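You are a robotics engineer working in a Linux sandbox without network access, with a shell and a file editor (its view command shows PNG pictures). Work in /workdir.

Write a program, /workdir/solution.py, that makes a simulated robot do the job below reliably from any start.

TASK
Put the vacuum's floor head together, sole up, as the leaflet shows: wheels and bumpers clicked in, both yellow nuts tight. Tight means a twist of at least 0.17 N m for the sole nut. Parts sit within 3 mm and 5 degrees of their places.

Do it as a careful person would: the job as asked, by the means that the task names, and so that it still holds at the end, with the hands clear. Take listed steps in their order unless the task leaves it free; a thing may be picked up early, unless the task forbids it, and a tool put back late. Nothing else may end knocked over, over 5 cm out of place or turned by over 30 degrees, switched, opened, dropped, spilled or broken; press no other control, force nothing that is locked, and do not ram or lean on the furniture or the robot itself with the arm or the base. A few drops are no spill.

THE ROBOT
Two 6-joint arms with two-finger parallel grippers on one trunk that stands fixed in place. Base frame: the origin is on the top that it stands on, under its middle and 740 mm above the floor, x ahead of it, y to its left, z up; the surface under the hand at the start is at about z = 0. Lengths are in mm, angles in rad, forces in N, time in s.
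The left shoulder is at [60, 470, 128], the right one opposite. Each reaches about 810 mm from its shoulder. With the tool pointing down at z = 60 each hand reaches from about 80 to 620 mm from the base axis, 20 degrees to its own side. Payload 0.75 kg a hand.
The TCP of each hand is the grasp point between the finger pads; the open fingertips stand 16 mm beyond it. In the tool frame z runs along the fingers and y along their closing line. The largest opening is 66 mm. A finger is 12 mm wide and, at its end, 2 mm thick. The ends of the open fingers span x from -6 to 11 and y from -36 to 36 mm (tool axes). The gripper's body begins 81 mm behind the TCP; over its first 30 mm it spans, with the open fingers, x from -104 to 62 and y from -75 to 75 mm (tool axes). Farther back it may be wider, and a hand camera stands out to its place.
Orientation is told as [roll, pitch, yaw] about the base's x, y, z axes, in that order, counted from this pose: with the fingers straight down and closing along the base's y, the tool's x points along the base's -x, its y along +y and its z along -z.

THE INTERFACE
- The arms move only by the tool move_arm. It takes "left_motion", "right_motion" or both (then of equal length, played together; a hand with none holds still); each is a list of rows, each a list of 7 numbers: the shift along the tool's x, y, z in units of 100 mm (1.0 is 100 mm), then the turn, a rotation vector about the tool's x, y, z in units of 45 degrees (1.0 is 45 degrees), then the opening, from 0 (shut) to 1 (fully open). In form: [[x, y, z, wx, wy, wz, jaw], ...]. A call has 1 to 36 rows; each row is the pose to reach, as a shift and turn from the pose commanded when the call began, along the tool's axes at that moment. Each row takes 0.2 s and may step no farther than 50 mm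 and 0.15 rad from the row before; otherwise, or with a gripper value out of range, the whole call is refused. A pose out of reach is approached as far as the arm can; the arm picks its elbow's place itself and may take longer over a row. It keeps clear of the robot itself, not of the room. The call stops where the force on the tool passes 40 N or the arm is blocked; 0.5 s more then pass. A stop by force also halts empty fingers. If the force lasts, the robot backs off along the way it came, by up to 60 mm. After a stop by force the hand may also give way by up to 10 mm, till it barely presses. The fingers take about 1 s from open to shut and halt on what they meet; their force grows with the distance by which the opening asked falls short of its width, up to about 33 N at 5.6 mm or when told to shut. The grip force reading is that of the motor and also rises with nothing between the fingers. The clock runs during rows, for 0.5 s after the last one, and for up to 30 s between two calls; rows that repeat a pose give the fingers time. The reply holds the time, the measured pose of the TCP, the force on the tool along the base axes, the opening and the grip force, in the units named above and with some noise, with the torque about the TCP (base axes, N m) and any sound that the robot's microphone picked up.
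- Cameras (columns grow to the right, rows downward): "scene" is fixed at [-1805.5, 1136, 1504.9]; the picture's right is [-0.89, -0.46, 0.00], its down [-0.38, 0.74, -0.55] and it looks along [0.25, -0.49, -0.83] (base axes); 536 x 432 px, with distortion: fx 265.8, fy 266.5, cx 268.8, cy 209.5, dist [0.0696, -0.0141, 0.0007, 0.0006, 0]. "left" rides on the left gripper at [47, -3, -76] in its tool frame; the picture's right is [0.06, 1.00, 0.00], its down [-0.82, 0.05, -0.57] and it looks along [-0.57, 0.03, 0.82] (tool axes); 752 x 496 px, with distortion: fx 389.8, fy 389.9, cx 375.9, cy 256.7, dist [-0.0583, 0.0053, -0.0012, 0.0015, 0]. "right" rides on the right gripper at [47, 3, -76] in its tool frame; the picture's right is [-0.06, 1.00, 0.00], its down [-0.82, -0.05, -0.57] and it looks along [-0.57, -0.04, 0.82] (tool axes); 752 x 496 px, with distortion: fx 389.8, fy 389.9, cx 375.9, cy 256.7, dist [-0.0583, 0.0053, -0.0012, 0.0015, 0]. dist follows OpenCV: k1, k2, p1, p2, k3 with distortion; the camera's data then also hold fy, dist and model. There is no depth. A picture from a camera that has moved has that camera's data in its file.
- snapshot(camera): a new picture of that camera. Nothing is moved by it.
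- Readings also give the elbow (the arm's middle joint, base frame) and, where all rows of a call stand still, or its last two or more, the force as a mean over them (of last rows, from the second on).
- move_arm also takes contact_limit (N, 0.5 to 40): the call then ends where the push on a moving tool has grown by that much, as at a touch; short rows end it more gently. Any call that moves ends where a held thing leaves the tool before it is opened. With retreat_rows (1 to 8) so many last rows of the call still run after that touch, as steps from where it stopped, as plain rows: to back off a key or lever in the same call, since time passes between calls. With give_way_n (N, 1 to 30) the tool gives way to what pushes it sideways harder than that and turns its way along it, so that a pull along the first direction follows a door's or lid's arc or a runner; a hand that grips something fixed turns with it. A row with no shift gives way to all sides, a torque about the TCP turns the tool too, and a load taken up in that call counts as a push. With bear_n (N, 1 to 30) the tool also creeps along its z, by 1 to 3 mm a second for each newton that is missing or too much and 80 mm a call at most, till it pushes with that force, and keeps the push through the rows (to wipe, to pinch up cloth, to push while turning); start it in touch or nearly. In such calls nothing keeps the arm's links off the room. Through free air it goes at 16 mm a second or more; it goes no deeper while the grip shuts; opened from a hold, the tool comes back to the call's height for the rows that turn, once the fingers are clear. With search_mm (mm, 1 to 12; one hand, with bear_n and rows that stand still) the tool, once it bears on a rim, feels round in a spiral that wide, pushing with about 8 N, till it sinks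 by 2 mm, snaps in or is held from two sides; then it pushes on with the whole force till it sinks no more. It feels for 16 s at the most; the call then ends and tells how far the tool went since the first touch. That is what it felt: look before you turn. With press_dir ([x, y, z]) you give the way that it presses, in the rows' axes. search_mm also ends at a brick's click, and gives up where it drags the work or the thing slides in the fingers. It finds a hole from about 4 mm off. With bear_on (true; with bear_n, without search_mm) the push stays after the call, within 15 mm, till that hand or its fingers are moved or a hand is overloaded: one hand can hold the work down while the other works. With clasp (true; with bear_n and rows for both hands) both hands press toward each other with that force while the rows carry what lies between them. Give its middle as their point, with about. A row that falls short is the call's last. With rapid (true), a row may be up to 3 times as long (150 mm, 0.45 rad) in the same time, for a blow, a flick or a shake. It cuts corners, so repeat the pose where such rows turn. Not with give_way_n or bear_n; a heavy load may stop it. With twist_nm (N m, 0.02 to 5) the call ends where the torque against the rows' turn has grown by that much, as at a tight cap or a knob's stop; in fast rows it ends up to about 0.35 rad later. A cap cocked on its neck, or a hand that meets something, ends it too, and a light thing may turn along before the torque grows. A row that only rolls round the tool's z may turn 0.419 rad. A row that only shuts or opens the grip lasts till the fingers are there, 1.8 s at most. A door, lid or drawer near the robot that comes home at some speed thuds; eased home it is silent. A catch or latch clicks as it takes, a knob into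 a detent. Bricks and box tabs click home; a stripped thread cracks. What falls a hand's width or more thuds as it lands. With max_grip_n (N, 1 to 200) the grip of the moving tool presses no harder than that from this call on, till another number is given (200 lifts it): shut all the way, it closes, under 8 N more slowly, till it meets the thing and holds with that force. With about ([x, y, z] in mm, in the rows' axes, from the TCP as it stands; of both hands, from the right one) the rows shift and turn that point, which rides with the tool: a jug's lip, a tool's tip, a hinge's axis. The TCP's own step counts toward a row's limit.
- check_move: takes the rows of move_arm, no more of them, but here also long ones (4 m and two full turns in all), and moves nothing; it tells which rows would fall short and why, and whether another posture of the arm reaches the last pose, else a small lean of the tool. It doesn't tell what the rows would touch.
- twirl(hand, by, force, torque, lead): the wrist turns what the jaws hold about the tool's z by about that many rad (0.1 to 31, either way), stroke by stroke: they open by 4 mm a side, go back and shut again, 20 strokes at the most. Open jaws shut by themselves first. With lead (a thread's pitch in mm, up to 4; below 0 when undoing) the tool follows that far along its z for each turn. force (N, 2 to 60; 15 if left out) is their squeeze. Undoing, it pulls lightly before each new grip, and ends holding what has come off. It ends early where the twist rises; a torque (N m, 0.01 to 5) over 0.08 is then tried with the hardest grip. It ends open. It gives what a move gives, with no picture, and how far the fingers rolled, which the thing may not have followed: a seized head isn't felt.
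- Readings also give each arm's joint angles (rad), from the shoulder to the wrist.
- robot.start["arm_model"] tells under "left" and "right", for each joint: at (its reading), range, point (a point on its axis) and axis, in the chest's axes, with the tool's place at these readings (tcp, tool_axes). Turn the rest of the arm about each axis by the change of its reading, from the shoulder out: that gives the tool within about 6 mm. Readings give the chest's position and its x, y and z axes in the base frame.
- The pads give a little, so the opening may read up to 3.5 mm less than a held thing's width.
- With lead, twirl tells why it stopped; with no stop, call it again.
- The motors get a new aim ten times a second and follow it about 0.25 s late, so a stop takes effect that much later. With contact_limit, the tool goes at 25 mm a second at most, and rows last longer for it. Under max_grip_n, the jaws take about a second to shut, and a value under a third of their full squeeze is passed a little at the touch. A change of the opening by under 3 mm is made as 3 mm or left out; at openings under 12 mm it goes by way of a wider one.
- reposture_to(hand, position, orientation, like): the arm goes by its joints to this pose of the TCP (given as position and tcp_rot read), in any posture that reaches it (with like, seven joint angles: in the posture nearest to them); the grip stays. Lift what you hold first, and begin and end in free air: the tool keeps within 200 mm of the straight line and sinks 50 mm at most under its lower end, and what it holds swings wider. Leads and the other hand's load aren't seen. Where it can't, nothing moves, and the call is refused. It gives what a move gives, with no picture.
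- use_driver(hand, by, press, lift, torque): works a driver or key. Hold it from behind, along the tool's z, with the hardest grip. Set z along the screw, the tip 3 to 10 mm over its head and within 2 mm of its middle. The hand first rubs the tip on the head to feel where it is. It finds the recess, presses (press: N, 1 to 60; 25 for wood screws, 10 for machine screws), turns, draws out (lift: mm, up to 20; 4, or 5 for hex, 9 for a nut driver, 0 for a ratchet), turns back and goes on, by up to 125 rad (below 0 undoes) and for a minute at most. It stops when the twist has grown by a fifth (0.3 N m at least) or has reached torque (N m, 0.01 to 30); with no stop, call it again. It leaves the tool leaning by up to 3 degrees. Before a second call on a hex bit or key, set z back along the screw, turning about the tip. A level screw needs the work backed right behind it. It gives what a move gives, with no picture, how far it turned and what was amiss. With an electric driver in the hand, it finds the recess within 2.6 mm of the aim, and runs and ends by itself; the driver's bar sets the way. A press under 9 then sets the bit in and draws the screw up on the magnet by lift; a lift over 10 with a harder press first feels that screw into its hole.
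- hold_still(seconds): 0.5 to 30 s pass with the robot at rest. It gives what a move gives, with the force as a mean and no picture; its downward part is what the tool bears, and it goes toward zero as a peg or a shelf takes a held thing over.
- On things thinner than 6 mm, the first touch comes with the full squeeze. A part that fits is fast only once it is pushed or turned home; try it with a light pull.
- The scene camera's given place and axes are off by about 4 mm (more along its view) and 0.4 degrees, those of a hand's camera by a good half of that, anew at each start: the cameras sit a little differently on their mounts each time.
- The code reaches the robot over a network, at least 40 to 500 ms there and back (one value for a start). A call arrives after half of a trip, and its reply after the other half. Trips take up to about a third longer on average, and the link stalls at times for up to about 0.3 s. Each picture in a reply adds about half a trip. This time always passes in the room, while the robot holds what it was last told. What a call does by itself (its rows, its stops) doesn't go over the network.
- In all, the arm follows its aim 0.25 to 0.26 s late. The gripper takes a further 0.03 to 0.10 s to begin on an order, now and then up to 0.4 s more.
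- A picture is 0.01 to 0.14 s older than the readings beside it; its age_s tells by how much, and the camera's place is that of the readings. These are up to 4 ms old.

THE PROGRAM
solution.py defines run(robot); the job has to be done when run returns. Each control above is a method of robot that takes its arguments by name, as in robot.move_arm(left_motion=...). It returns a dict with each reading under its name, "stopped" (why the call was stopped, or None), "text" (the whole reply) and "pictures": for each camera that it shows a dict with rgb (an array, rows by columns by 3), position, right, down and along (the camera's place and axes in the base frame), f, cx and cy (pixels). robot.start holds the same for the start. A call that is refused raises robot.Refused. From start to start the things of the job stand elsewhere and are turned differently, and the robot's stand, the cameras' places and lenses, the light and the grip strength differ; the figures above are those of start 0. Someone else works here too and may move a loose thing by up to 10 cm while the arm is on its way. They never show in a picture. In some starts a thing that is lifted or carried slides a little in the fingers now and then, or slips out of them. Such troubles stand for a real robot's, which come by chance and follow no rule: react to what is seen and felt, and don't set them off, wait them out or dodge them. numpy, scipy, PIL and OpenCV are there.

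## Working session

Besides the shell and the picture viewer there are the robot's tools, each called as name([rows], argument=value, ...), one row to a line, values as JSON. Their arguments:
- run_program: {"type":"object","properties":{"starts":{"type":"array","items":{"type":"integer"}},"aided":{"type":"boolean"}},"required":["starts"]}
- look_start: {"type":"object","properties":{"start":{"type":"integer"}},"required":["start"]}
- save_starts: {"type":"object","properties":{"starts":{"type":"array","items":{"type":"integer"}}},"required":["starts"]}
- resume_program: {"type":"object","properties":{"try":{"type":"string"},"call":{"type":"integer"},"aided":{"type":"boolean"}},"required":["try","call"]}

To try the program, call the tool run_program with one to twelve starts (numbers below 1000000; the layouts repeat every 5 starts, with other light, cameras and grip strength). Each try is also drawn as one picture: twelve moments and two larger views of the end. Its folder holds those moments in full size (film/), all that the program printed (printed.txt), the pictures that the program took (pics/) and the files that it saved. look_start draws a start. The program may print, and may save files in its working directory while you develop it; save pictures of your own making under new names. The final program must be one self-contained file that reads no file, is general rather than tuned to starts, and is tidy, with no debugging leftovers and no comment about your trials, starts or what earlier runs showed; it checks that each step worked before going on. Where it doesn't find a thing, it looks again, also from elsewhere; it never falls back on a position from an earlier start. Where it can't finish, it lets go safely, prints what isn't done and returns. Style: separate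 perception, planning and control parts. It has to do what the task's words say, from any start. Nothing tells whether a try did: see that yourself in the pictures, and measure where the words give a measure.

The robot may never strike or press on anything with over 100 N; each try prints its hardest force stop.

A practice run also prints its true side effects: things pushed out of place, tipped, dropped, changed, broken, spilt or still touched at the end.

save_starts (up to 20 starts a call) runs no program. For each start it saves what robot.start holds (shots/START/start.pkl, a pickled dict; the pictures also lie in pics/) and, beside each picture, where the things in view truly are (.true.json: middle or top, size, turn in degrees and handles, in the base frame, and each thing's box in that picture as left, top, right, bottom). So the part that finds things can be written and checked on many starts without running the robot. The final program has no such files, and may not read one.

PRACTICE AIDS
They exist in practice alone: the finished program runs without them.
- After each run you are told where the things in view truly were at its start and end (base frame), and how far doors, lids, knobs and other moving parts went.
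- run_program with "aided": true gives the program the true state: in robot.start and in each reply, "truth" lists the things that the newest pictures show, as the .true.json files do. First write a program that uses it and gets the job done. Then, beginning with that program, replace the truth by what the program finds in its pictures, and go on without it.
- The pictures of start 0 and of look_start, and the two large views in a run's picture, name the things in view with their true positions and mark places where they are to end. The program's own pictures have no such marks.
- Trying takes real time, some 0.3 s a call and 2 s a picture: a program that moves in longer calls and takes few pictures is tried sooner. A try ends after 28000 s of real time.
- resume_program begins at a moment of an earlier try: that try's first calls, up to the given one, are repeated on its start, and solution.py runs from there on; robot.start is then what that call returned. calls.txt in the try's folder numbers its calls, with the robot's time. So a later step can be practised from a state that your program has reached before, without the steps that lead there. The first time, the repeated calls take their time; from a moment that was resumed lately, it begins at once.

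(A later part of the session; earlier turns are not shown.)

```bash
        for other in self.world.all_of(kind):
            if other is not thing:
                spots = spots[np.linalg.norm(spots[:, :2] - other.place[:2, 3], axis=1) > 16]
        found = []
        for lie in lies:
            for place in poses_by_colour(self.picture, kind, self.camera.place, lie, spots, fingers, count):
                double = Thing(kind, None, place, thing)
                fit = self.fit(double, double.vagueness(), count=2)
                if fit.merit > self.FOUND and self.world.has_room(thing, self.camera.place @ fit.place):
                    found.append((fit, place))
        return sorted(found, key=lambda item: -item[0].merit)

    def discover(self, kind):
        """Looks for the parts of a kind that the world doesn't know of, and adds them."""
        found, lies = [], [flat_pose(0, 0, kind.rest)]
        for fit, place in self.sightings(Thing(kind, None, None), lies, World.BENCH, 3 + 3 * self.world.missing(kind)):
            thing = Thing(kind, None, place)
            if self.world.missing(kind) and self.world.has_room(thing, self.camera.place @ fit.place):
                self.world.put(thing, place)
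                self.believe(thing, fit)
                found.append(thing)
        return found


''')
ed('b','LEANS = (0, -8','''def twins_of(kind, place):
    return [place @ flat_pose(0, 0, 0, 2 * np.pi * k / kind.twins) for k in range(kind.twins)]


LEANS = (0, -8''')
ed('e',('def twins_of','def line_of_joints'),'''@dataclass
class Move:
    """What one hand is to do with a part: the tool's pose on the part, and the part's goal in a frame's axes."""
    effort: float
    side: str
    hold: np.ndarray
    goal: np.ndarray
    frame: Frame = None

    @property
    def place(self):
        return self.goal if self.frame is None else self.frame.place @ self.goal


def easiest_first(moves):
    return sorted((move for move in moves if np.isfinite(move.effort)), key=lambda move: move.effort)


class Planner:
    TABLE = np.array([(x, y) for x in range(90, 331, 20) for y in range(-120, 121, 20)])

    def __init__(self, world):
        self.world, self.failed = world, []

    def effort(self, side, tool, gap, handled):
        """How awkward a pose of the tool is: leaning, stretched, cramped, crowded, or tried in vain before."""
        hand = self.world.hands[side]
        joints = hand.joints_for(tool)
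        margin = hand.kinematics.margin(joints)
        if margin < 1 * DEG or meets_room(apply(tool, HAND_BULK)):
            return np.inf
        wrist = apply(tool, -EZ * hand.kinematics.lengths[2]) - hand.kinematics.shoulder
        fingers = finger_points(tool, gap)
        near = [thing for thing in self.world.things
                if thing is not handled and np.linalg.norm((thing.place - tool)[:3, 3]) < thing.kind.shape.radius + 60]
        crowd = sum(thing.kind.shape.contains(apply(inverse(thing.place), fingers)).sum() for thing in near)
        failures = sum(alike(tool, other, 10, 6) for other in self.failed)
        return ((angle_between(tool[:3, 2], -EZ) / (24 * DEG)) ** 2 + (max(0, np.linalg.norm(wrist) - 530) / 30) ** 2
                + (max(0, 200 - np.hypot(*wrist[:2])) / 70) ** 2 + 0.3 * (joints[5] / np.pi) ** 2
                + max(0, 1 - margin / (8 * DEG)) + 0.5 * crowd + 2 * failures)

    def handling(self, side, tool, thing):
        return self.effort(side, tool, thing.kind.hold.width + thing.kind.hold.play - 2, thing)

    def takings(self, thing):
        """The ways in which a part can be, or is, in a hand: each an effort, the side and the tool's pose on the part."""
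        if thing.held:
            return [(0, side, inverse(thing.stance) @ hand.tool.place)
                    for side, hand in self.world.hands.items() if thing.parent is hand.tool]
        ways = [(self.handling(side, thing.stance @ hold, thing), side, hold)
                for side, hold in product(self.world.hands, tool_poses(thing.kind.hold))]
        return [way for way in ways if np.isfinite(way[0])]

    def carries(self, thing, takings, goals, frame):
        moves = [Move(effort, side, hold, goal, frame) for (effort, side, hold), goal in product(takings, goals)]
        for move in moves:
            move.effort += self.handling(move.side, move.place @ move.hold, thing)
        return easiest_first(moves)

    def free_spots(self, thing):
        """A few places on the bare table that both hands reach well."""
        others = np.vstack([apply(other.place, other.kind.shape.points[::5]) for other in self.world.things if other is not thing])
        free = self.TABLE[cdist(self.TABLE, others[:, :2]).min(1) > thing.kind.shape.radius + 14]
        shoulders = [hand.kinematics.shoulder[:2] for hand in self.world.hands.values()]
        spots = []
        for spot in free[np.argsort(cdist(free, shoulders).max(1))]:
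            if all(np.linalg.norm(spot - other) > 30 for other in spots):
                spots.append(spot)
        return spots[:7]

    def moves(self, thing, seat):
        """The ways to bring a part to its seat or, where that is awkward, to stand it where it is easier to take."""
        kind, takings = thing.kind, self.takings(thing)
        goals = twins_of(kind, pose(seat))
        moves = self.carries(thing, takings, goals, self.world.shell)
        if min((move.effort for move in moves), default=np.inf) > kind.detour:
            holds = [(0, side, hold) for side, hold in product(self.world.hands, tool_poses(kind.hold))]
            onward = easiest_first(move for way in holds for move in self.carries(thing, [way], goals, self.world.shell)[:1])
            for spot, yaw in product(self.free_spots(thing), np.arange(8) * np.pi / 4):
                stand = flat_pose(*spot, -kind.shape.corners[:, 2].min(), yaw)
                later = min((move.effort + self.handling(move.side, stand @ move.hold, thing) for move in onward[:12]), default=np.inf)
                if np.isfinite(later):
                    ways = [(effort + later + kind.detour, side, hold) for effort, side, hold in takings]
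                    moves += self.carries(thing, ways, [stand], None)
        return easiest_first(moves)

    def touches(self, thing, hold, sides=("left", "right")):
        """The ways to set the fingers on a part that lies in its seat."""
        moves = [Move(0, side, tool, pose(thing.seat), self.world.shell) for side, tool in product(sides, tool_poses(hold))]
        for move in moves:
            move.effort = self.effort(move.side, move.place @ move.hold, hold.width, thing)
        return easiest_first(moves)


''',
'''        if axes[:2, 0] @ hold.centre[:2] > -1:
''','''        if axes[:2, 0] @ hold.centre[:2] > -1 or not hold.width:
''',
'''    """The tool's possible poses on a part, in the part's axes."""''','''    """The tool's possible poses on a part, in the part's axes; a grip off the middle keeps the middle in view."""''')
E
python3 /tmp/e.py
cat > src/f_control.py <<'E'
# ======================================================================================
# Control: moving soft arms with friction to where the world says that they have to be
# ======================================================================================

class Mishap(Exception):
    """A step didn't come out as it should."""


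class Arm:
    """Sag and friction leave each joint short of its order, so orders lead the wanted angles."""

    STIFFNESS = np.array([43, 265, 227, 78, 37, 10.4]) * 1000

    def __init__(self, robot, world, side):
        self.robot, self.world, self.side = robot, world, side
        self.hand = world.hands[side]
        self.kinematics = self.hand.kinematics
        self.opening, self.partner, self.trims = self.hand.gap, None, np.zeros((2, 6))
        self.order, self.adrift = self.kinematics.forward(self.joints), True

    @property
    def joints(self):
        return self.hand.joints.read

    @property
    def tool(self):
        return self.hand.tool.place

    @property
    def load(self):
        return next((thing for thing in self.world.things if thing.parent is self.hand.tool), None)

    def lead(self, joints, ways=0):
        """By how much an order has to lead for each joint to get there going up (1), down (-1), or to stay (0)."""
        upper, fore, _ = self.kinematics.lengths
        forearm = fore * np.sin(joints[1] + joints[2])
        reach = upper * np.sin(joints[1]) + forearm
        lean = np.sin(joints[1] + joints[2] + joints[4])
        sag = np.array([0, 0.0029 * reach, 0.0012 * forearm, 0, 0.6 * lean, 0]) * DEG
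        friction = np.array([0.12, 0.12 + 0.0022 * reach, 0.35, 0.14, 0.12, 0.13]) * DEG
        return ways * friction - sag + (1 + ways) / 2 * self.trims[0] + (1 - ways) / 2 * self.trims[1]

    def rows(self, orders):
        rows, before = [], np.zeros(3)
        for joints in orders:
            step = offset(self.order, self.kinematics.forward(joints))
            before = min(step[3:], step[3:] - 2 * np.pi * unit(step[3:]), key=lambda v: np.linalg.norm(v - before))
            rows.append([*map(float, step[:3] / 100), *map(float, before / (45 * DEG)), self.opening / WIDEST])
        return rows

    def allows(self, path):
        some = path[np.unique(np.linspace(0, len(path) - 1, 30).round().astype(int))]
        try:
            return "fall short" not in self.robot.check_move(**{self.side + "_motion": self.rows(some)})["text"]
        except self.robot.Refused:
            return False

    def play(self, rows, order):
        """Plays rows that end at this order. A stop makes both arms hold whatever pose they have."""
        try:
            reply = self.robot.move_arm(**{self.side + "_motion": rows})
        except self.robot.Refused as refusal:
            raise Mishap(f"the {self.side} arm refused a move: {refusal}") from None
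        self.world.follow(reply)
        self.order = order
        if reply["stopped"] or "out of reach" in reply["text"]:
            for arm in (self, self.partner):
                arm.order, arm.adrift = arm.kinematics.forward(arm.joints + arm.lead(arm.joints)), True
            raise Mishap(f"the {self.side} arm: {reply['stopped'] or 'out of reach'}")
        return reply

    def send(self, orders):
        for first in range(0, len(orders), 36):
            batch = orders[first:first + 36]
            self.play(self.rows(batch), self.kinematics.forward(batch[-1]))

    def anchor(self):
        """Rows count from the pose last ordered; this makes that pose known again. It needs free air."""
        tool = self.kinematics.forward(self.joints + self.lead(self.joints))
        angles = Rotation.from_matrix(tool[:3, :3] @ FINGERS_DOWN).as_euler("xyz")
        try:
            self.world.follow(self.robot.reposture_to(hand=self.side, position=tool[:3, 3].tolist(),
                                                      orientation=angles.tolist(), like=self.hand.posture))
            self.order, self.adrift = tool, False
        except self.robot.Refused:
            self.adrift = True

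    def follow(self, path, least=0.02 * DEG):
        """Moves along joint readings and ends with an order that pulls no further; tells which way each joint went."""
        orders, reached, ways = [], self.joints, np.zeros(6)
        for joints in path:
            moving = np.abs(joints - reached) > least
            ways, reached = np.where(moving, np.sign(joints - reached), ways), np.where(moving, joints, reached)
            orders.append(joints + self.lead(joints, ways))
        self.send(orders + orders[-1:] * 2 + [path[-1] + self.lead(path[-1])])
        return ways

    def underside(self):
        """Points of the fingers and of what they hold, in the tool's axes."""
        fingers, load = finger_points(np.eye(4), max(self.hand.gap, self.opening)), self.load
        return fingers if load is None else np.vstack([fingers, apply(load.local, load.kind.shape.points[::4])])

    def route_to(self, goal):
        return next((path for path in routes(self.hand, goal, self.underside()) if self.allows(path)), None)

    def rise(self):
        """Goes straight up into free air."""
        if not alike(self.tool, aloft(self.tool, self.underside()), 3, 1):
            self.glide(aloft(self.tool, self.underside()))
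        if self.adrift:
            self.anchor()

    def travel(self, goal):
        if self.adrift:
            self.rise()
        path = self.route_to(goal)
        if path is None:
            raise Mishap(f"the {self.side} arm has no way to {goal[:3, 3].round()}")
        self.follow(path)

    def take_turn(self):
        """Has the other arm leave the middle of the table."""
        if abs(self.partner.tool[1, 3]) < 280:
            self.partner.travel(rest_pose(self.partner.side))
        return self

    def glide(self, goal, stride=8):
        self.follow(line_of_joints(self.hand, self.tool, goal, stride))

    def settle(self, joints, within, point=TIPS):
        """Nudges the joints that are off until a point of the tool is so near its goal; height counts less."""
        rates = self.kinematics.rates(joints, point) * np.array([1, 1, 0.4, 25, 25, 60])[:, None]
        trims = self.trims
        for count in range(12):
            if np.linalg.norm(rates @ (joints - self.joints)) < within * (1 + 0.06 * count):
                return
            ways = self.follow([joints], least=0.4 * within / np.linalg.norm(rates, axis=0))
            short = np.clip(joints - self.joints, -0.3 * DEG, 0.3 * DEG)
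            self.trims = np.clip(self.trims + 0.25 * short * [ways > 0, ways < 0], -0.9 * DEG, 0.9 * DEG)
        if np.linalg.norm(rates @ (joints - self.joints)) > 2.5:
            self.trims = trims
            raise Mishap(f"something is in the way of the {self.side} hand")

    def bear_down(self, joints, force):
        """Presses the fingertips down from these joint readings, and keeps pressing."""
        bend = -force * self.kinematics.rates(joints, TIPS)[2] / self.STIFFNESS
        first, last = self.kinematics.solve(self.order), joints + self.lead(joints) + bend
        self.send([first + share * wrap(last - first) for share in (0.4, 0.7, 1, 1, 1, 1, 1)])

    def roll(self, angle, pace):
        """Rolls the tool alone to this reading of its last joint; tells the twist that it is left with, in N m."""
        by = angle - self.kinematics.solve(self.order)[5]
        count = int(abs(by) / pace) + 1
        rows = [[0, 0, 0, 0, 0, float(by * min(1, row / count) / (45 * DEG)), self.opening / WIDEST]
                for row in range(1, count + 3)]
        reply = self.play(rows, nudged(self.order, by * np.eye(6)[5]))
        by_lag = (angle - self.joints[5]) * self.STIFFNESS[5] / 1000
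        return (by_lag - self.tool[:3, 2] @ reply[self.side + "_ft_torque"]) / 2

    def set_jaws(self, opening):
        self.opening = float(np.clip(opening, 0, WIDEST))
        self.play([[0, 0, 0, 0, 0, 0, self.opening / WIDEST]] * 2, self.order)


E
cat > /tmp/e.py <<'E'
exec(open('/workdir/dev/ed.py').read())
ed('a','def adjoint(a):','''def alike(a, b, shift, degrees):
    step = offset(a, b)
    return np.linalg.norm(step[:3]) < shift and np.linalg.norm(step[3:]) < degrees * DEG


def adjoint(a):''')
ed('e',('def routes(','    height = max(first'),'''def aloft(tool, underside):
    """The tool raised till these points of it are above everything on the table."""
    return raised(tool, max(0, SKY - apply(tool, underside)[:, 2].min()))


def routes(hand, goal, underside):
    """Ways to a pose that pass over everything on the table and round the trunk."""
    start = hand.tool.place
    first, last = aloft(start, underside), aloft(goal, underside)
''',"np.vstack([load, HAND_BULK])","np.vstack([underside, HAND_BULK])")
E
python3 /tmp/e.py
cat > src/g_job.py <<'E'
# ======================================================================================
# Control: looking for things, and the handling of one part
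# ======================================================================================

class Scout:
    """Takes the cameras round. Views are told for the left hand, as x, y, z, yaw and pitch."""

    SHELL_VIEWS = [(150, 20, 180, 0, 15), (190, 70, 110, -100, 0), (215, 60, 110, -170, 10)]
    TRAY_VIEWS = [(150, 270, 190, -90, 25), (170, 290, 150, 0, 20), (130, 290, 150, -180, 20)]
    FURTHER_VIEWS = [(x, y, 125, yaw, 15) for x, y, yaw in [(260, 40, -60), (130, 150, -120), (260, 170, -45), (70, 240, -120),
                                                           (180, 240, -60), (270, 300, -30), (50, 290, -90), (180, 340, -45)]]

    def __init__(self, world, arms):
        self.world, self.arms = world, arms

    def look(self, side, spot, kinds=()):
        arm = self.arms[side].take_turn()
        if arm.load is None:
            arm.opening = WIDEST
        if arm.route_to(mirrored(side, *spot)) is None:
            return None
        arm.travel(mirrored(side, *spot))
        view = self.world.view(arm.hand)
        if arm.load is None:
            view.track(arm.hand.fingers, drift=None)
        for thing in self.world.things:
            view.track(thing)
        for kind in kinds:
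            if self.world.missing(kind):
                view.discover(kind)
        return view

    def survey(self):
        """Sees the shell and the trays from several sides, which also shows how far each arm's readings are off."""
        for side in ("right", "left"):
            for spot in self.SHELL_VIEWS:
                self.look(side, spot, [SHELL])
            for spot in self.TRAY_VIEWS:
                self.look(side, spot, (BUMPER, NUT, PLATE, BLOCK, WHEEL, ROLL))

    def views_round(self, point):
        views = product(self.arms, self.FURTHER_VIEWS + self.SHELL_VIEWS + self.TRAY_VIEWS)
        return sorted(views, key=lambda view: np.linalg.norm(mirrored(view[0], *view[1])[:2, 3] - point[:2]))

    def seek(self, kind, point):
        """Finds a part of which no place is known, beginning near a point."""
        known = len(self.world.things)
        for side, spot in self.views_round(point):
            self.look(side, spot, [kind])
            if len(self.world.things) > known:
                return self.world.things[-1]
        return None

    def find_shell_again(self):
        for side, spot in self.views_round(self.world.shell.place[:3, 3])[:8]:
            view = self.look(side, spot)
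            if view and view.track(self.world.shell, least=View.FOUND, search=True):
                return


class Fitter:
    """The steps by which a part is taken, set in and made fast. Each raises Mishap where it fails."""

    AIMS = [(0, 0), (0, 0), (0, -0.6), (0.6, 0), (0, 0.6), (-0.6, 0), (0.8, -0.8), (-0.8, -0.8), (-0.8, 0.8), (0.8, 0.8)]
    STROKE, STEP, TIGHT = 135 * DEG, 45 * DEG, 0.17

    def __init__(self, world, planner, arms):
        self.world, self.planner, self.arms = world, planner, arms

    def choose(self, moves, thing=None):
        """The first of the moves that the robot finds within its reach and clear of itself."""
        barred = []
        for move in moves:
            tools = [move.place @ move.hold] + ([] if thing is None or thing.held else [thing.stance @ move.hold])
            if len(barred) < 20 and not any(side == move.side and alike(tool, other, 1, 1) for tool in tools for side, other in barred):
                arm = self.arms[move.side].take_turn()
                blocked = next((tool for tool in tools if arm.route_to(tool) is None), None)
                if blocked is None:
                    return arm, move
                barred.append((move.side, blocked))
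        raise Mishap("neither hand gets there")

    def pick(self, arm, thing, hold):
        kind, planned = thing.kind, thing.stance @ hold
        arm.opening = WIDEST
        arm.travel(raised(planned, 35))
        if not self.world.view(arm.hand).track(thing, search=True):
            self.world.things.remove(thing)
            raise Mishap(f"the {kind.name} is no longer where it was")
        self.world.level(thing)
        if not alike(thing.stance @ hold, planned, 12, 10):
            raise Mishap(f"the {kind.name} has been moved")
        planned = thing.stance @ hold
        self.planner.failed.append(planned)
        arm.opening = kind.hold.width + 12
        arm.glide(raised(planned, 22))
        arm.glide(planned)
        if not self.world.view(arm.hand).track(thing, least=View.GLIMPSED) or not alike(thing.stance @ hold, arm.tool, 6, 8):
            raise Mishap(f"the fingers didn't get round the {kind.name}")
        arm.settle(arm.hand.joints_for(thing.stance @ hold), 0.7)
        arm.set_jaws(0)
        self.check_grip(arm, kind)
        self.planner.failed.pop()
        self.world.belief.attach(thing, arm.hand.tool)
        self.world.disturb(thing, (0.6, 0.8, 0.4), 0.8)
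        arm.glide(raised(arm.tool, 30))

    @staticmethod
    def grips(arm, kind):
        return arm.opening == 0 and -4.5 < arm.hand.gap - kind.hold.width < 3

    def check_grip(self, arm, kind):
        if not self.grips(arm, kind):
            raise Mishap(f"the grip on the {kind.name} closed to {arm.hand.gap} mm")

    def see_shell(self, arm):
        view = self.world.view(arm.hand)
        if not view.track(self.world.shell, least=0.6, search=True):
            raise Mishap("the shell doesn't show where it was")
        return view

    def watch(self, arm):
        """Measures the shell and the part in the hand in one picture."""
        thing = arm.load
        self.check_grip(arm, thing.kind)
        self.world.disturb(thing, 0.15, 0.2)
        if not self.see_shell(arm).track(thing, View.SLIDE, View.GLIMPSED):
            raise Mishap(f"the {thing.kind.name} doesn't show in the hand")

    def let_go(self, arm, thing):
        """Opens the hand, draws it up and sees how the part has come to rest."""
        arm.set_jaws(thing.kind.hold.width + thing.kind.hold.play)
        arm.glide(raised(arm.tool, 30))
        arm.set_jaws(WIDEST)
        self.world.disturb(self.world.shell, 0.5, 0.3)
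        view = self.world.view(arm.hand)
        view.track(self.world.shell)
        if not view.track(thing, View.SETTLING):
            raise Mishap(f"the {thing.kind.name} didn't stay where it was put")

    def part_with(self, thing, move):
        """From now on a part is taken to rest at its goal, not to ride with the hand."""
        rest = raised(move.place, thing.kind.drop * (thing.kind is NUT and move.frame is not None))
        sinking = (rest - thing.stance)[2, 3]
        self.world.belief.attach(thing, move.frame)
        thing.local = raised(thing.local, sinking)
        self.world.disturb(thing, 1, 1.2)

    def set_down(self, arm, thing, move):
        def tool_at(height):
            return raised(move.place, height) @ inverse(thing.stance) @ arm.tool

        arm.travel(tool_at(45))
        self.check_grip(arm, thing.kind)
        view = self.world.view(arm.hand)
        view.track(self.world.shell)
        view.track(thing, View.SLIDE, View.GLIMPSED)
        arm.glide(tool_at(8))
        arm.glide(tool_at(0), stride=4)
        self.part_with(thing, move)
        self.let_go(arm, thing)

    def dip(self, arm, entry):
        """Lowers the part in the hand through a pose of the tool.

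        Only the shoulder moves till the part has entered: friction holds the other joints where they were brought."""
        foot = arm.load.local[:3, 3]
        joints, shoulder = arm.hand.joints_for(entry), np.eye(6)[1]
        lower = shoulder / -arm.kinematics.rates(joints, foot)[2, 1]
        arm.settle(joints - 2.5 * lower, 0.4, foot)
        travel = (joints + 6 * lower - arm.joints) * shoulder
        arm.follow([arm.joints + share * travel for share in (0.2, 0.4, 0.6, 0.8, 1)])

    def insert(self, arm, thing, move):
        kind, shell, seat = thing.kind, self.world.shell, move.goal[:3, 3]

        def tool_at(height, aim=(0, 0)):
            return shell.place @ pose((*aim, height)) @ move.goal @ inverse(thing.stance) @ arm.tool

        inward = (-2 * np.sign(seat[0]), 0) if kind is BLOCK else (0, 0)
        planned = tool_at(kind.clear + 12, inward)
        arm.travel(planned)
        self.watch(arm)
        if not alike(planned, tool_at(kind.clear + 12, inward), 12, 8):
            raise Mishap(f"the {kind.name} has slid, or the shell has been moved")
        if kind is BLOCK:
            arm.glide(tool_at(kind.clear + 4, inward))
        clicks = self.world.clicks
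        for aim in self.AIMS:
            arm.glide(tool_at(kind.rim + 4, inward))
            self.watch(arm)
            self.dip(arm, tool_at(kind.rim, aim))
            self.world.disturb(shell, 0.3, 0.2)
            self.watch(arm)
            (_, _, height), angle = self.world.misfit(thing, seat)
            if height < kind.rim - 3 and angle < 4 * DEG:
                break
            arm.glide(raised(arm.tool, 5))
        else:
            raise Mishap(f"the {kind.name} doesn't go in")
        bottom = tool_at(kind.drop, aim)
        self.part_with(thing, move)
        arm.glide(bottom, stride=4)
        if kind is NUT:
            arm.bear_down(arm.joints, 9)
            arm.roll(self.free_roll(arm, self.STROKE), 0.3)
        self.let_go(arm, thing)
        thing.fast = kind.press is not None and self.world.clicks > clicks

    def touch(self, moves):
        """Sets shut fingertips on a seated part; gives the arm."""
        arm, move = self.choose(moves)
        arm.opening = WIDEST
        planned = move.place @ move.hold
        arm.travel(raised(planned, 22))
        self.see_shell(arm)
        if not alike(planned, move.place @ move.hold, 12, 8):
            raise Mishap("the shell has been moved")
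        arm.set_jaws(0)
        arm.glide(raised(move.place @ move.hold, 5))
        arm.settle(arm.hand.joints_for(raised(move.place @ move.hold, 5)), 1.2)
        arm.glide(raised(move.place @ move.hold, -1), stride=4)
        return arm

    def press_home(self, thing):
        """Pushes a part ever harder until it clicks."""
        clicks = self.world.clicks
        arm = self.touch(self.planner.touches(thing, thing.kind.press))
        joints = arm.joints
        try:
            for force in (15, 21, 27, 32, 36):
                if self.world.clicks == clicks:
                    arm.bear_down(joints, force)
            arm.bear_down(joints, 0)
        finally:
            thing.fast = self.world.clicks > clicks
        arm.glide(raised(arm.tool, 25))
        arm.set_jaws(WIDEST)
        self.world.disturb(thing, 0.7, 0.7)
        self.see_shell(arm).track(thing, View.SETTLING)

    @staticmethod
    def free_roll(arm, by):
        """The reading to which the tool can roll, of so much that is wanted."""
        for share in (1, 0.8, 0.6, 0.4, 0.2):
            path = arm.joints + np.outer(np.linspace(0, share * by, 12), np.eye(6)[5])
            bulk = np.vstack([apply(arm.kinematics.forward(joints + arm.hand.joints.errors), HAND_BULK) for joints in path])
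            if abs(path[-1, 5]) < 165 * DEG and not meets_room(bulk) and arm.allows(path):
                return path[-1, 5]
        return arm.joints[5]

    def steady(self, arm):
        """Holds the head down by the end of its sole plate, leaning away from the other hand."""
        plate, = self.world.all_of(PLATE)
        outward = np.sign(apply(inverse(self.world.shell.place), arm.kinematics.shoulder)[0])
        hold = Hold((108 * outward, 0, 6.5), (EY,), 0, TIPS, (-16, 16))
        self.touch([move for move in self.planner.touches(plate, hold, [arm.side]) if move.hold[0, 2] * outward < 0])
        arm.bear_down(arm.joints, 12)

    def regrip(self, arm, nut, angle, pad):
        """Opens, rolls back to an angle and grips the nut anew with that spot of the pads; tells its height over the seat."""
        arm.set_jaws(NUT.hold.width + NUT.hold.play)
        arm.roll(angle, 0.4)
        self.world.disturb(self.world.shell, 0.3, 0.2)
        self.world.disturb(nut, (0.1, 0.1, 0.5), 0.2)
        self.see_shell(arm).track(nut, View.SETTLING)
        if not self.world.sits(nut, nut.seat):
            raise Mishap("the nut has left its stud")
        height = self.world.misfit(nut, nut.seat)[0][2]
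        over = apply(self.world.shell.place, nut.seat) + EZ * (FINGERTIP + 4 + 0.5 * height)
        arm.settle(arm.hand.joints_for(tool_over(over, heading(arm.tool) / DEG + 180) @ pose(-pad * EX)), 1.0)
        arm.set_jaws(0)
        self.check_grip(arm, NUT)
        return height

    def run_down(self, arm, nut, first, last):
        """Turns a nut, stroke by stroke, till it meets the plate; tells the twist that it took while it ran free."""
        twists = []
        for _ in range(int(10 * 2 * np.pi / (last - first))):
            height = self.regrip(arm, nut, first, 1.0)
            if height > NUT.drop - 1:
                arm.bear_down(arm.joints, 6)
            for angle in np.linspace(first, last, 2 if height > 2.5 and len(twists) > 3 else 4)[1:]:
                twist = arm.roll(angle, 0.4)
                idle = np.median(twists) if len(twists) > 2 else 0.1
                if twist > idle + 0.085 and height < 2.5:
                    return idle
                twists.append(twist)
        raise Mishap("the nut doesn't run down its stud")

    def tighten(self, arm, nut, first, idle):
        """Turns a nut on in short strokes till it is well tight or the pads slip; tells the twist that it took."""
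        twists, best = [], 0
        for _ in range(6):
            self.regrip(arm, nut, first, 3.0)
            gap, before = arm.hand.gap, best
            for step in range(1, 6):
                twists.append(arm.roll(first + step * 6 * DEG, 3 * DEG) - idle)
                best = max(best, sum(twists[-3:]) / 3)
                if best > 1.5 * self.TIGHT or arm.hand.gap < gap - 0.8:
                    break
            if best > 1.5 * self.TIGHT or self.TIGHT < best < before + 0.01:
                break
        return best

    def screw(self, nut):
        arm, move = self.choose(self.planner.touches(nut, NUT.hold))
        arm.travel(rest_pose(arm.side))
        self.steady(arm.partner)
        arm.opening = WIDEST
        arm.travel(raised(move.place @ move.hold, 35))
        self.see_shell(arm)
        arm.opening = NUT.hold.width + NUT.hold.play
        arm.glide(raised(move.place @ move.hold, 22))
        arm.settle(arm.hand.joints_for(raised(move.place @ move.hold, 22)), 1.0)
        arm.glide(raised(move.place @ move.hold, 4))
        first, last = self.free_roll(arm, -self.STROKE), self.free_roll(arm, self.STROKE)
        first = max(first, min(arm.joints[5] - self.STROKE / 2, last - self.STROKE))
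        if last - first < self.STEP:
            raise Mishap("the hand has no room to turn the nut")
        idle = self.run_down(arm, nut, first, min(last, first + self.STROKE))
        twist = self.tighten(arm, nut, first, idle)
        nut.fast = twist > self.TIGHT
        print(f"The nut took a twist of {twist:.2f} N m.")
        self.let_go(arm, nut)
        arm.partner.bear_down(arm.partner.joints, 0)
        arm.partner.rise()


# ======================================================================================
# The job
# ======================================================================================

class Assembly:
    ATTEMPTS = 10

    def __init__(self, robot):
        self.world = World(robot)
        self.arms = {side: Arm(robot, self.world, side) for side in self.world.hands}
        self.arms["left"].partner, self.arms["right"].partner = self.arms["right"], self.arms["left"]
        self.planner, self.scout = Planner(self.world), Scout(self.world, self.arms)
        self.fitter = Fitter(self.world, self.planner, self.arms)
        self.steps = [(kind, seat) for kind in LEAFLET_ORDER for seat in kind.seats]
        self.part = None

    def next_part(self, kind, seat):
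        """Keeps to the part that was begun with; else takes the nearest spare one, or looks for one."""
        where = apply(self.world.shell.place, seat)
        if self.part is not None and self.part not in self.world.things:
            self.part = self.scout.seek(kind, self.part.place[:3, 3])
        elif self.part is None:
            spare = [thing for thing in self.world.all_of(kind) if thing.seat in (None, seat)]
            nearest = min(spare, key=lambda thing: np.linalg.norm(thing.place[:3, 3] - where), default=None)
            self.part = nearest or self.scout.seek(kind, where)
        return self.part

    def advance(self, thing, seat):
        """Brings a part one move nearer to its seat, or makes it fast there; tells whether it is done."""
        if thing.held or not self.world.sits(thing, seat):
            thing.seat, thing.fast = None, False
            arm, move = self.fitter.choose(self.planner.moves(thing, seat), thing)
            if not thing.held:
                self.fitter.pick(arm, thing, move.hold)
            if move.frame is None:
                self.fitter.set_down(arm, thing, move)
                return False
            self.fitter.insert(arm, thing, move)
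            if not self.world.sits(thing, seat):
                raise Mishap(f"the {thing.kind.name} isn't in its seat")
        thing.seat = seat
        if thing.kind is NUT:
            self.fitter.screw(thing)
        elif thing.kind.press is None:
            thing.fast = True
        elif not thing.fast:
            self.fitter.press_home(thing)
        return thing.fast

    def free_hands(self):
        """Draws both hands up, with nothing in them but what they are meant to carry."""
        for arm in self.arms.values():
            if arm.load is not None and not self.fitter.grips(arm, arm.load.kind):
                lost = arm.load
                self.world.belief.attach(lost, None)
                self.world.things.remove(lost)
            if arm.load is None and arm.opening == 0 and arm.hand.gap > 1:
                arm.set_jaws(arm.hand.gap + 6)
        for arm in self.arms.values():
            arm.rise()

    def recover(self):
        self.free_hands()
        self.scout.find_shell_again()

    def fill(self, kind, seat):
        self.part, upset = None, False
        for _ in range(self.ATTEMPTS):
            try:
                if upset:
                    self.recover()
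                upset = False
                if self.next_part(kind, seat) is None:
                    print(f"No {kind.name} was found.")
                    return False
                if self.advance(self.part, seat):
                    return True
            except Mishap as mishap:
                print(f"Trying again, as {mishap}.")
                upset = True
        return False

    def build(self):
        if self.world.shell is None:
            self.scout.survey()
        while self.steps and self.fill(*self.steps[0]):
            self.steps.pop(0)
        for arm in self.arms.values():
            arm.travel(rest_pose(arm.side))
        print("Not done:", [kind.name for kind, _ in self.steps])


def run(robot):
    Assembly(robot).build()
E
cat > /tmp/e.py <<'E'
exec(open('/workdir/dev/ed.py').read())
ed('/workdir/dev/wrap.py',
"def print(*a): log('PRINT',*a)","def print(*a): log('PRINT',*a); builtins.print(_S['n'],*[str(x)[:110] for x in a])",
"'Transfer',","'Move',",
("@_wrap(Arm,'follow')","def run(robot)"),'''@_wrap(Arm,'follow')
def _(old,s,path,*a,**k):
    b=s.joints; g=s.trims.copy(); r=old(s,path,*a,**k)
    _S['moves'].append(dict(n=_S['n'],side=s.side,before=b,path=np.array(path),orders=_S['orders'],after=s.joints,load=s.load and s.load.kind.name,gains=g))
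    if len(path)==1: log('     nudge',(path[-1]-b)/DEG,'->',(path[-1]-s.joints)/DEG)
    return r
@_wrap(Arm,'send')
def _(old,s,orders,*a,**k): _S['orders']=np.array(orders); return old(s,orders,*a,**k)
@_wrap(Arm,'roll')
def _(old,s,*a,**k):
    r=old(s,*a,**k)
    if s.opening==0: log(f'twist {r:.2f} at {s.joints[5]/DEG:.0f} gap {s.hand.gap}',*[(t['centre'],t['yaw']) for t in _S.get('now') or [] if ('nut' in t['name'] and np.linalg.norm(t['centre']-s.tool[:3,3])<40) or 'shell' in t['name']])
    return r
@_wrap(Fitter,'choose')
def _(old,s,moves,*a,**k):
    log('options',np.array([o.effort for o in moves[:6]])); r=old(s,moves,*a,**k); m=r[1]; log('choose',m.side,round(float(m.effort),2),pp(m.hold),pp(m.goal),'seat' if m.frame else 'TABLE'); return r
@_wrap(Fitter,'dip')
def _(old,s,arm,*a,**k):
    old(s,arm,*a,**k); t=arm.load; m=_S['moves'][-1]; h=arm.hand
    def rel(q):
        P=inverse(s.world.shell.place)@h.kinematics.forward(q+h.joints.errors)@h.tool.local@t.local
        x=min(t.kind.seats,key=lambda x:np.linalg.norm(x-P[:3,3])); return (P[:3,3]-x-(0,0,t.kind.rim)).round(2).tolist()
    log('DIP',t.kind.name,arm.side,rel(m['before']),rel(m['after']))
@_wrap(Assembly,'fill')
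def _(old,s,kind,seat,*a,**k):
    open(f"ck{_S['n']:04d}.pkl",'wb').write(_dumps(s)); log('=== FIT',kind.name,seat,f"real {time.time()-_S['t0']:.0f}s",*[h.joints.errors/DEG for h in s.world.hands.values()])
    if (kind.name,seat[0]>0)==STOP: raise SystemExit
    r=old(s,kind,seat,*a,**k)
    if s.part: m=s.world.misfit(s.part,seat); log('RESULT',r,kind.name,m[0].round(1),round(m[1]/DEG,1))
    return r
''',"            else:\n                side=","            else:\n                _S['now']=r.get('truth'); side=")
E
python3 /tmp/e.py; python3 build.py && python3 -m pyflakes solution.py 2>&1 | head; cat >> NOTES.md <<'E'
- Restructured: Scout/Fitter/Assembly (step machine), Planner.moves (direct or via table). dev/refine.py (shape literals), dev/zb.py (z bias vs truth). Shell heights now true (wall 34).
E
```

```text
python3.13: No module named pyflakes
```

run_program(starts=[1,2], aided=true)

```text
start 1: the program ran to its end; ended at 2 s after 6 calls; force stops 0; side effects: none; picture: runs/022_start1/film.png
truly, at the start (base frame, mm): floor head shell middle [171.0, 28.0, 18.0], turned -96.0 degrees; brush roll middle [141.0, 233.0, 26.0], turned 1.0 degrees; sole plate middle [137.0, -230.0, 19.0], turned 7.0 degrees; rubber bumper middle [249.0, 315.0, 16.0], turned -89.0 degrees; floor head leaflet middle [447.0, 14.0, 133.0], turned -94.0 degrees; yellow tea towel middle [454.0, 401.0, 28.0], its own corners [[438.0, 371.0, 1.0], [396.0, 317.0, 8.0], [480.0, 339.0, 1.0], [473.0, 569.0, 1.0]], 21% lying open; sole plate tray middle [139.0, -248.0, 11.0], turned -83.0 degrees; brush roll tray middle [140.0, 278.0, 15.0], turned -89.0 degrees; orange t-shirt middle [424.0, -354.0, 35.0], its own corners (two of the hem, then the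 upper outer ends) [[322.0, -374.0, 2.0], [415.0, -390.0, 2.0], [498.0, -423.0, 3.0], [388.0, -259.0, 1.0]], the middle of its top edge [527.0, -322.0, 9.0], 23% lying open
truly, at the end (base frame, mm): floor head shell middle [171.0, 28.0, 18.0], turned -96.0 degrees; brush roll middle [141.0, 233.0, 26.0], turned 1.0 degrees; sole plate middle [137.0, -230.0, 19.0], turned 7.0 degrees; rubber bumper middle [249.0, 315.0, 16.0], turned -89.0 degrees; floor head leaflet middle [447.0, 14.0, 133.0], turned -94.0 degrees; yellow tea towel middle [454.0, 401.0, 28.0], its own corners [[438.0, 371.0, 1.0], [396.0, 317.0, 8.0], [480.0, 339.0, 1.0], [473.0, 569.0, 1.0]], 21% lying open; sole plate tray middle [139.0, -248.0, 11.0], turned -83.0 degrees; brush roll tray middle [140.0, 278.0, 15.0], turned -89.0 degrees; orange t-shirt middle [424.0, -354.0, 35.0], its own corners (two of the hem, then the upper outer ends) [[322.0, -374.0, 2.0], [415.0, -390.0, 2.0], [498.0, -423.0, 3.0], [388.0, -259.0, 1.0]], the middle of its top edge [527.0, -322.0, 9.0], 23% lying open
ine 1331, in travel
    raise Mishap(f"the {self.side} arm has no way to {goal[:3, 3].round()}")
<run_path>.Mishap: the left arm has no way to [230. 320. 170.]

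start 2: the program ran to its end; ended at 1641 s after 893 calls; force stops 1, the hardest at 40 N; side effects: head lock is still touched; head tray is still touched; picture: runs/022_start2/film.png
truly, at the start (base frame, mm): floor head shell middle [167.0, 7.0, 18.0], turned -97.0 degrees; brush roll middle [134.0, 233.0, 26.0], turned 2.0 degrees; sole plate middle [170.0, -249.0, 19.0], turned -3.0 degrees; floor head leaflet middle [470.0, 64.0, 133.0], turned -90.0 degrees; yellow tea towel middle [454.0, 401.0, 28.0], its own corners [[438.0, 371.0, 1.0], [396.0, 317.0, 8.0], [480.0, 339.0, 1.0], [473.0, 569.0, 1.0]], 21% lying open; brush roll tray middle [133.0, 278.0, 15.0], turned -88.0 degrees; sole plate tray middle [169.0, -267.0, 11.0], turned -93.0 degrees; orange t-shirt middle [424.0, -354.0, 35.0], its own corners (two of the hem, then the upper outer ends) [[322.0, -374.0, 2.0], [415.0, -390.0, 2.0], [498.0, -423.0, 3.0], [388.0, -259.0, 1.0]], the middle of its top edge [527.0, -322.0, 9.0], 23% lying open
truly, at the end (base frame, mm): floor head shell middle [263.0, -310.0, 109.0], turned 173.0 degrees; brush roll middle [262.0, -266.0, 92.0], turned 173.0 degrees; sole plate middle [269.0, -292.0, 114.0], turned 173.0 degrees; rear wheel middle [172.0, -322.0, 174.0], turned -7.0 degrees; sole nut middle [228.0, -322.0, 160.0], turned -60.0 degrees; sole nut middle [211.0, -381.0, 11.0], turned 69.0 degrees; sole plate tray middle [180.0, -297.0, 11.0], turned -112.0 degrees; brush roll tray middle [132.0, 278.0, 15.0], turned -88.0 degrees; orange t-shirt middle [423.0, -356.0, 34.0], its own corners (two of the hem, then the upper outer ends) [[322.0, -375.0, 3.0], [415.0, -391.0, 2.0], [498.0, -423.0, 3.0], [387.0, -260.0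, 1.0]], the middle of its top edge [526.0, -320.0, 9.0], 23% lying open; yellow tea towel middle [471.0, 419.0, 22.0], its own corners [[438.0, 384.0, 1.0], [410.0, 364.0, 11.0], [491.0, 384.0, 3.0], [489.0, 570.0, 1.0]], 20% lying open; floor head leaflet middle [490.0, 148.0, 133.0], turned -93.0 degrees
440 Trying again, as the nut isn't in its seat.
465 Trying again, as the shell doesn't show where it was.
517 Trying again, as the right arm: stopped in row 7 (right hand): the force on the tool passed its limit at 40 N 
571 Trying again, as the shell doesn't show where it was.
624 Trying again, as the shell doesn't show where it was.
677 Trying again, as the shell doesn't show where it was.
730 Trying again, as the shell doesn't show where it was.
783 Trying again, as the shell doesn't show where it was.
836 Trying again, as the shell doesn't show where it was.
889 Trying again, as the shell doesn't show where it was.
893 Not done: ['nut', 'nut']
```

```bash
cd /workdir; wc -l src/*.py dev/wrap.py; ls runs | tail -20
```

```text
  218 src/a_geometry.py
  168 src/b_parts.py
  269 src/c_picture.py
  370 src/d_world.py
  188 src/e_planning.py
  164 src/f_control.py
  423 src/g_job.py
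  105 dev/wrap.py
 1905 total
005_start0
006_start0
007_start0
007_start6
008_start0
009_start0
010_start0
011_start0
012_start0
013_start0
014_start0
015_start0
016_start0
017_start0
018_start0
019_start0
020_start0
021_start0
022_start1
022_start2
```

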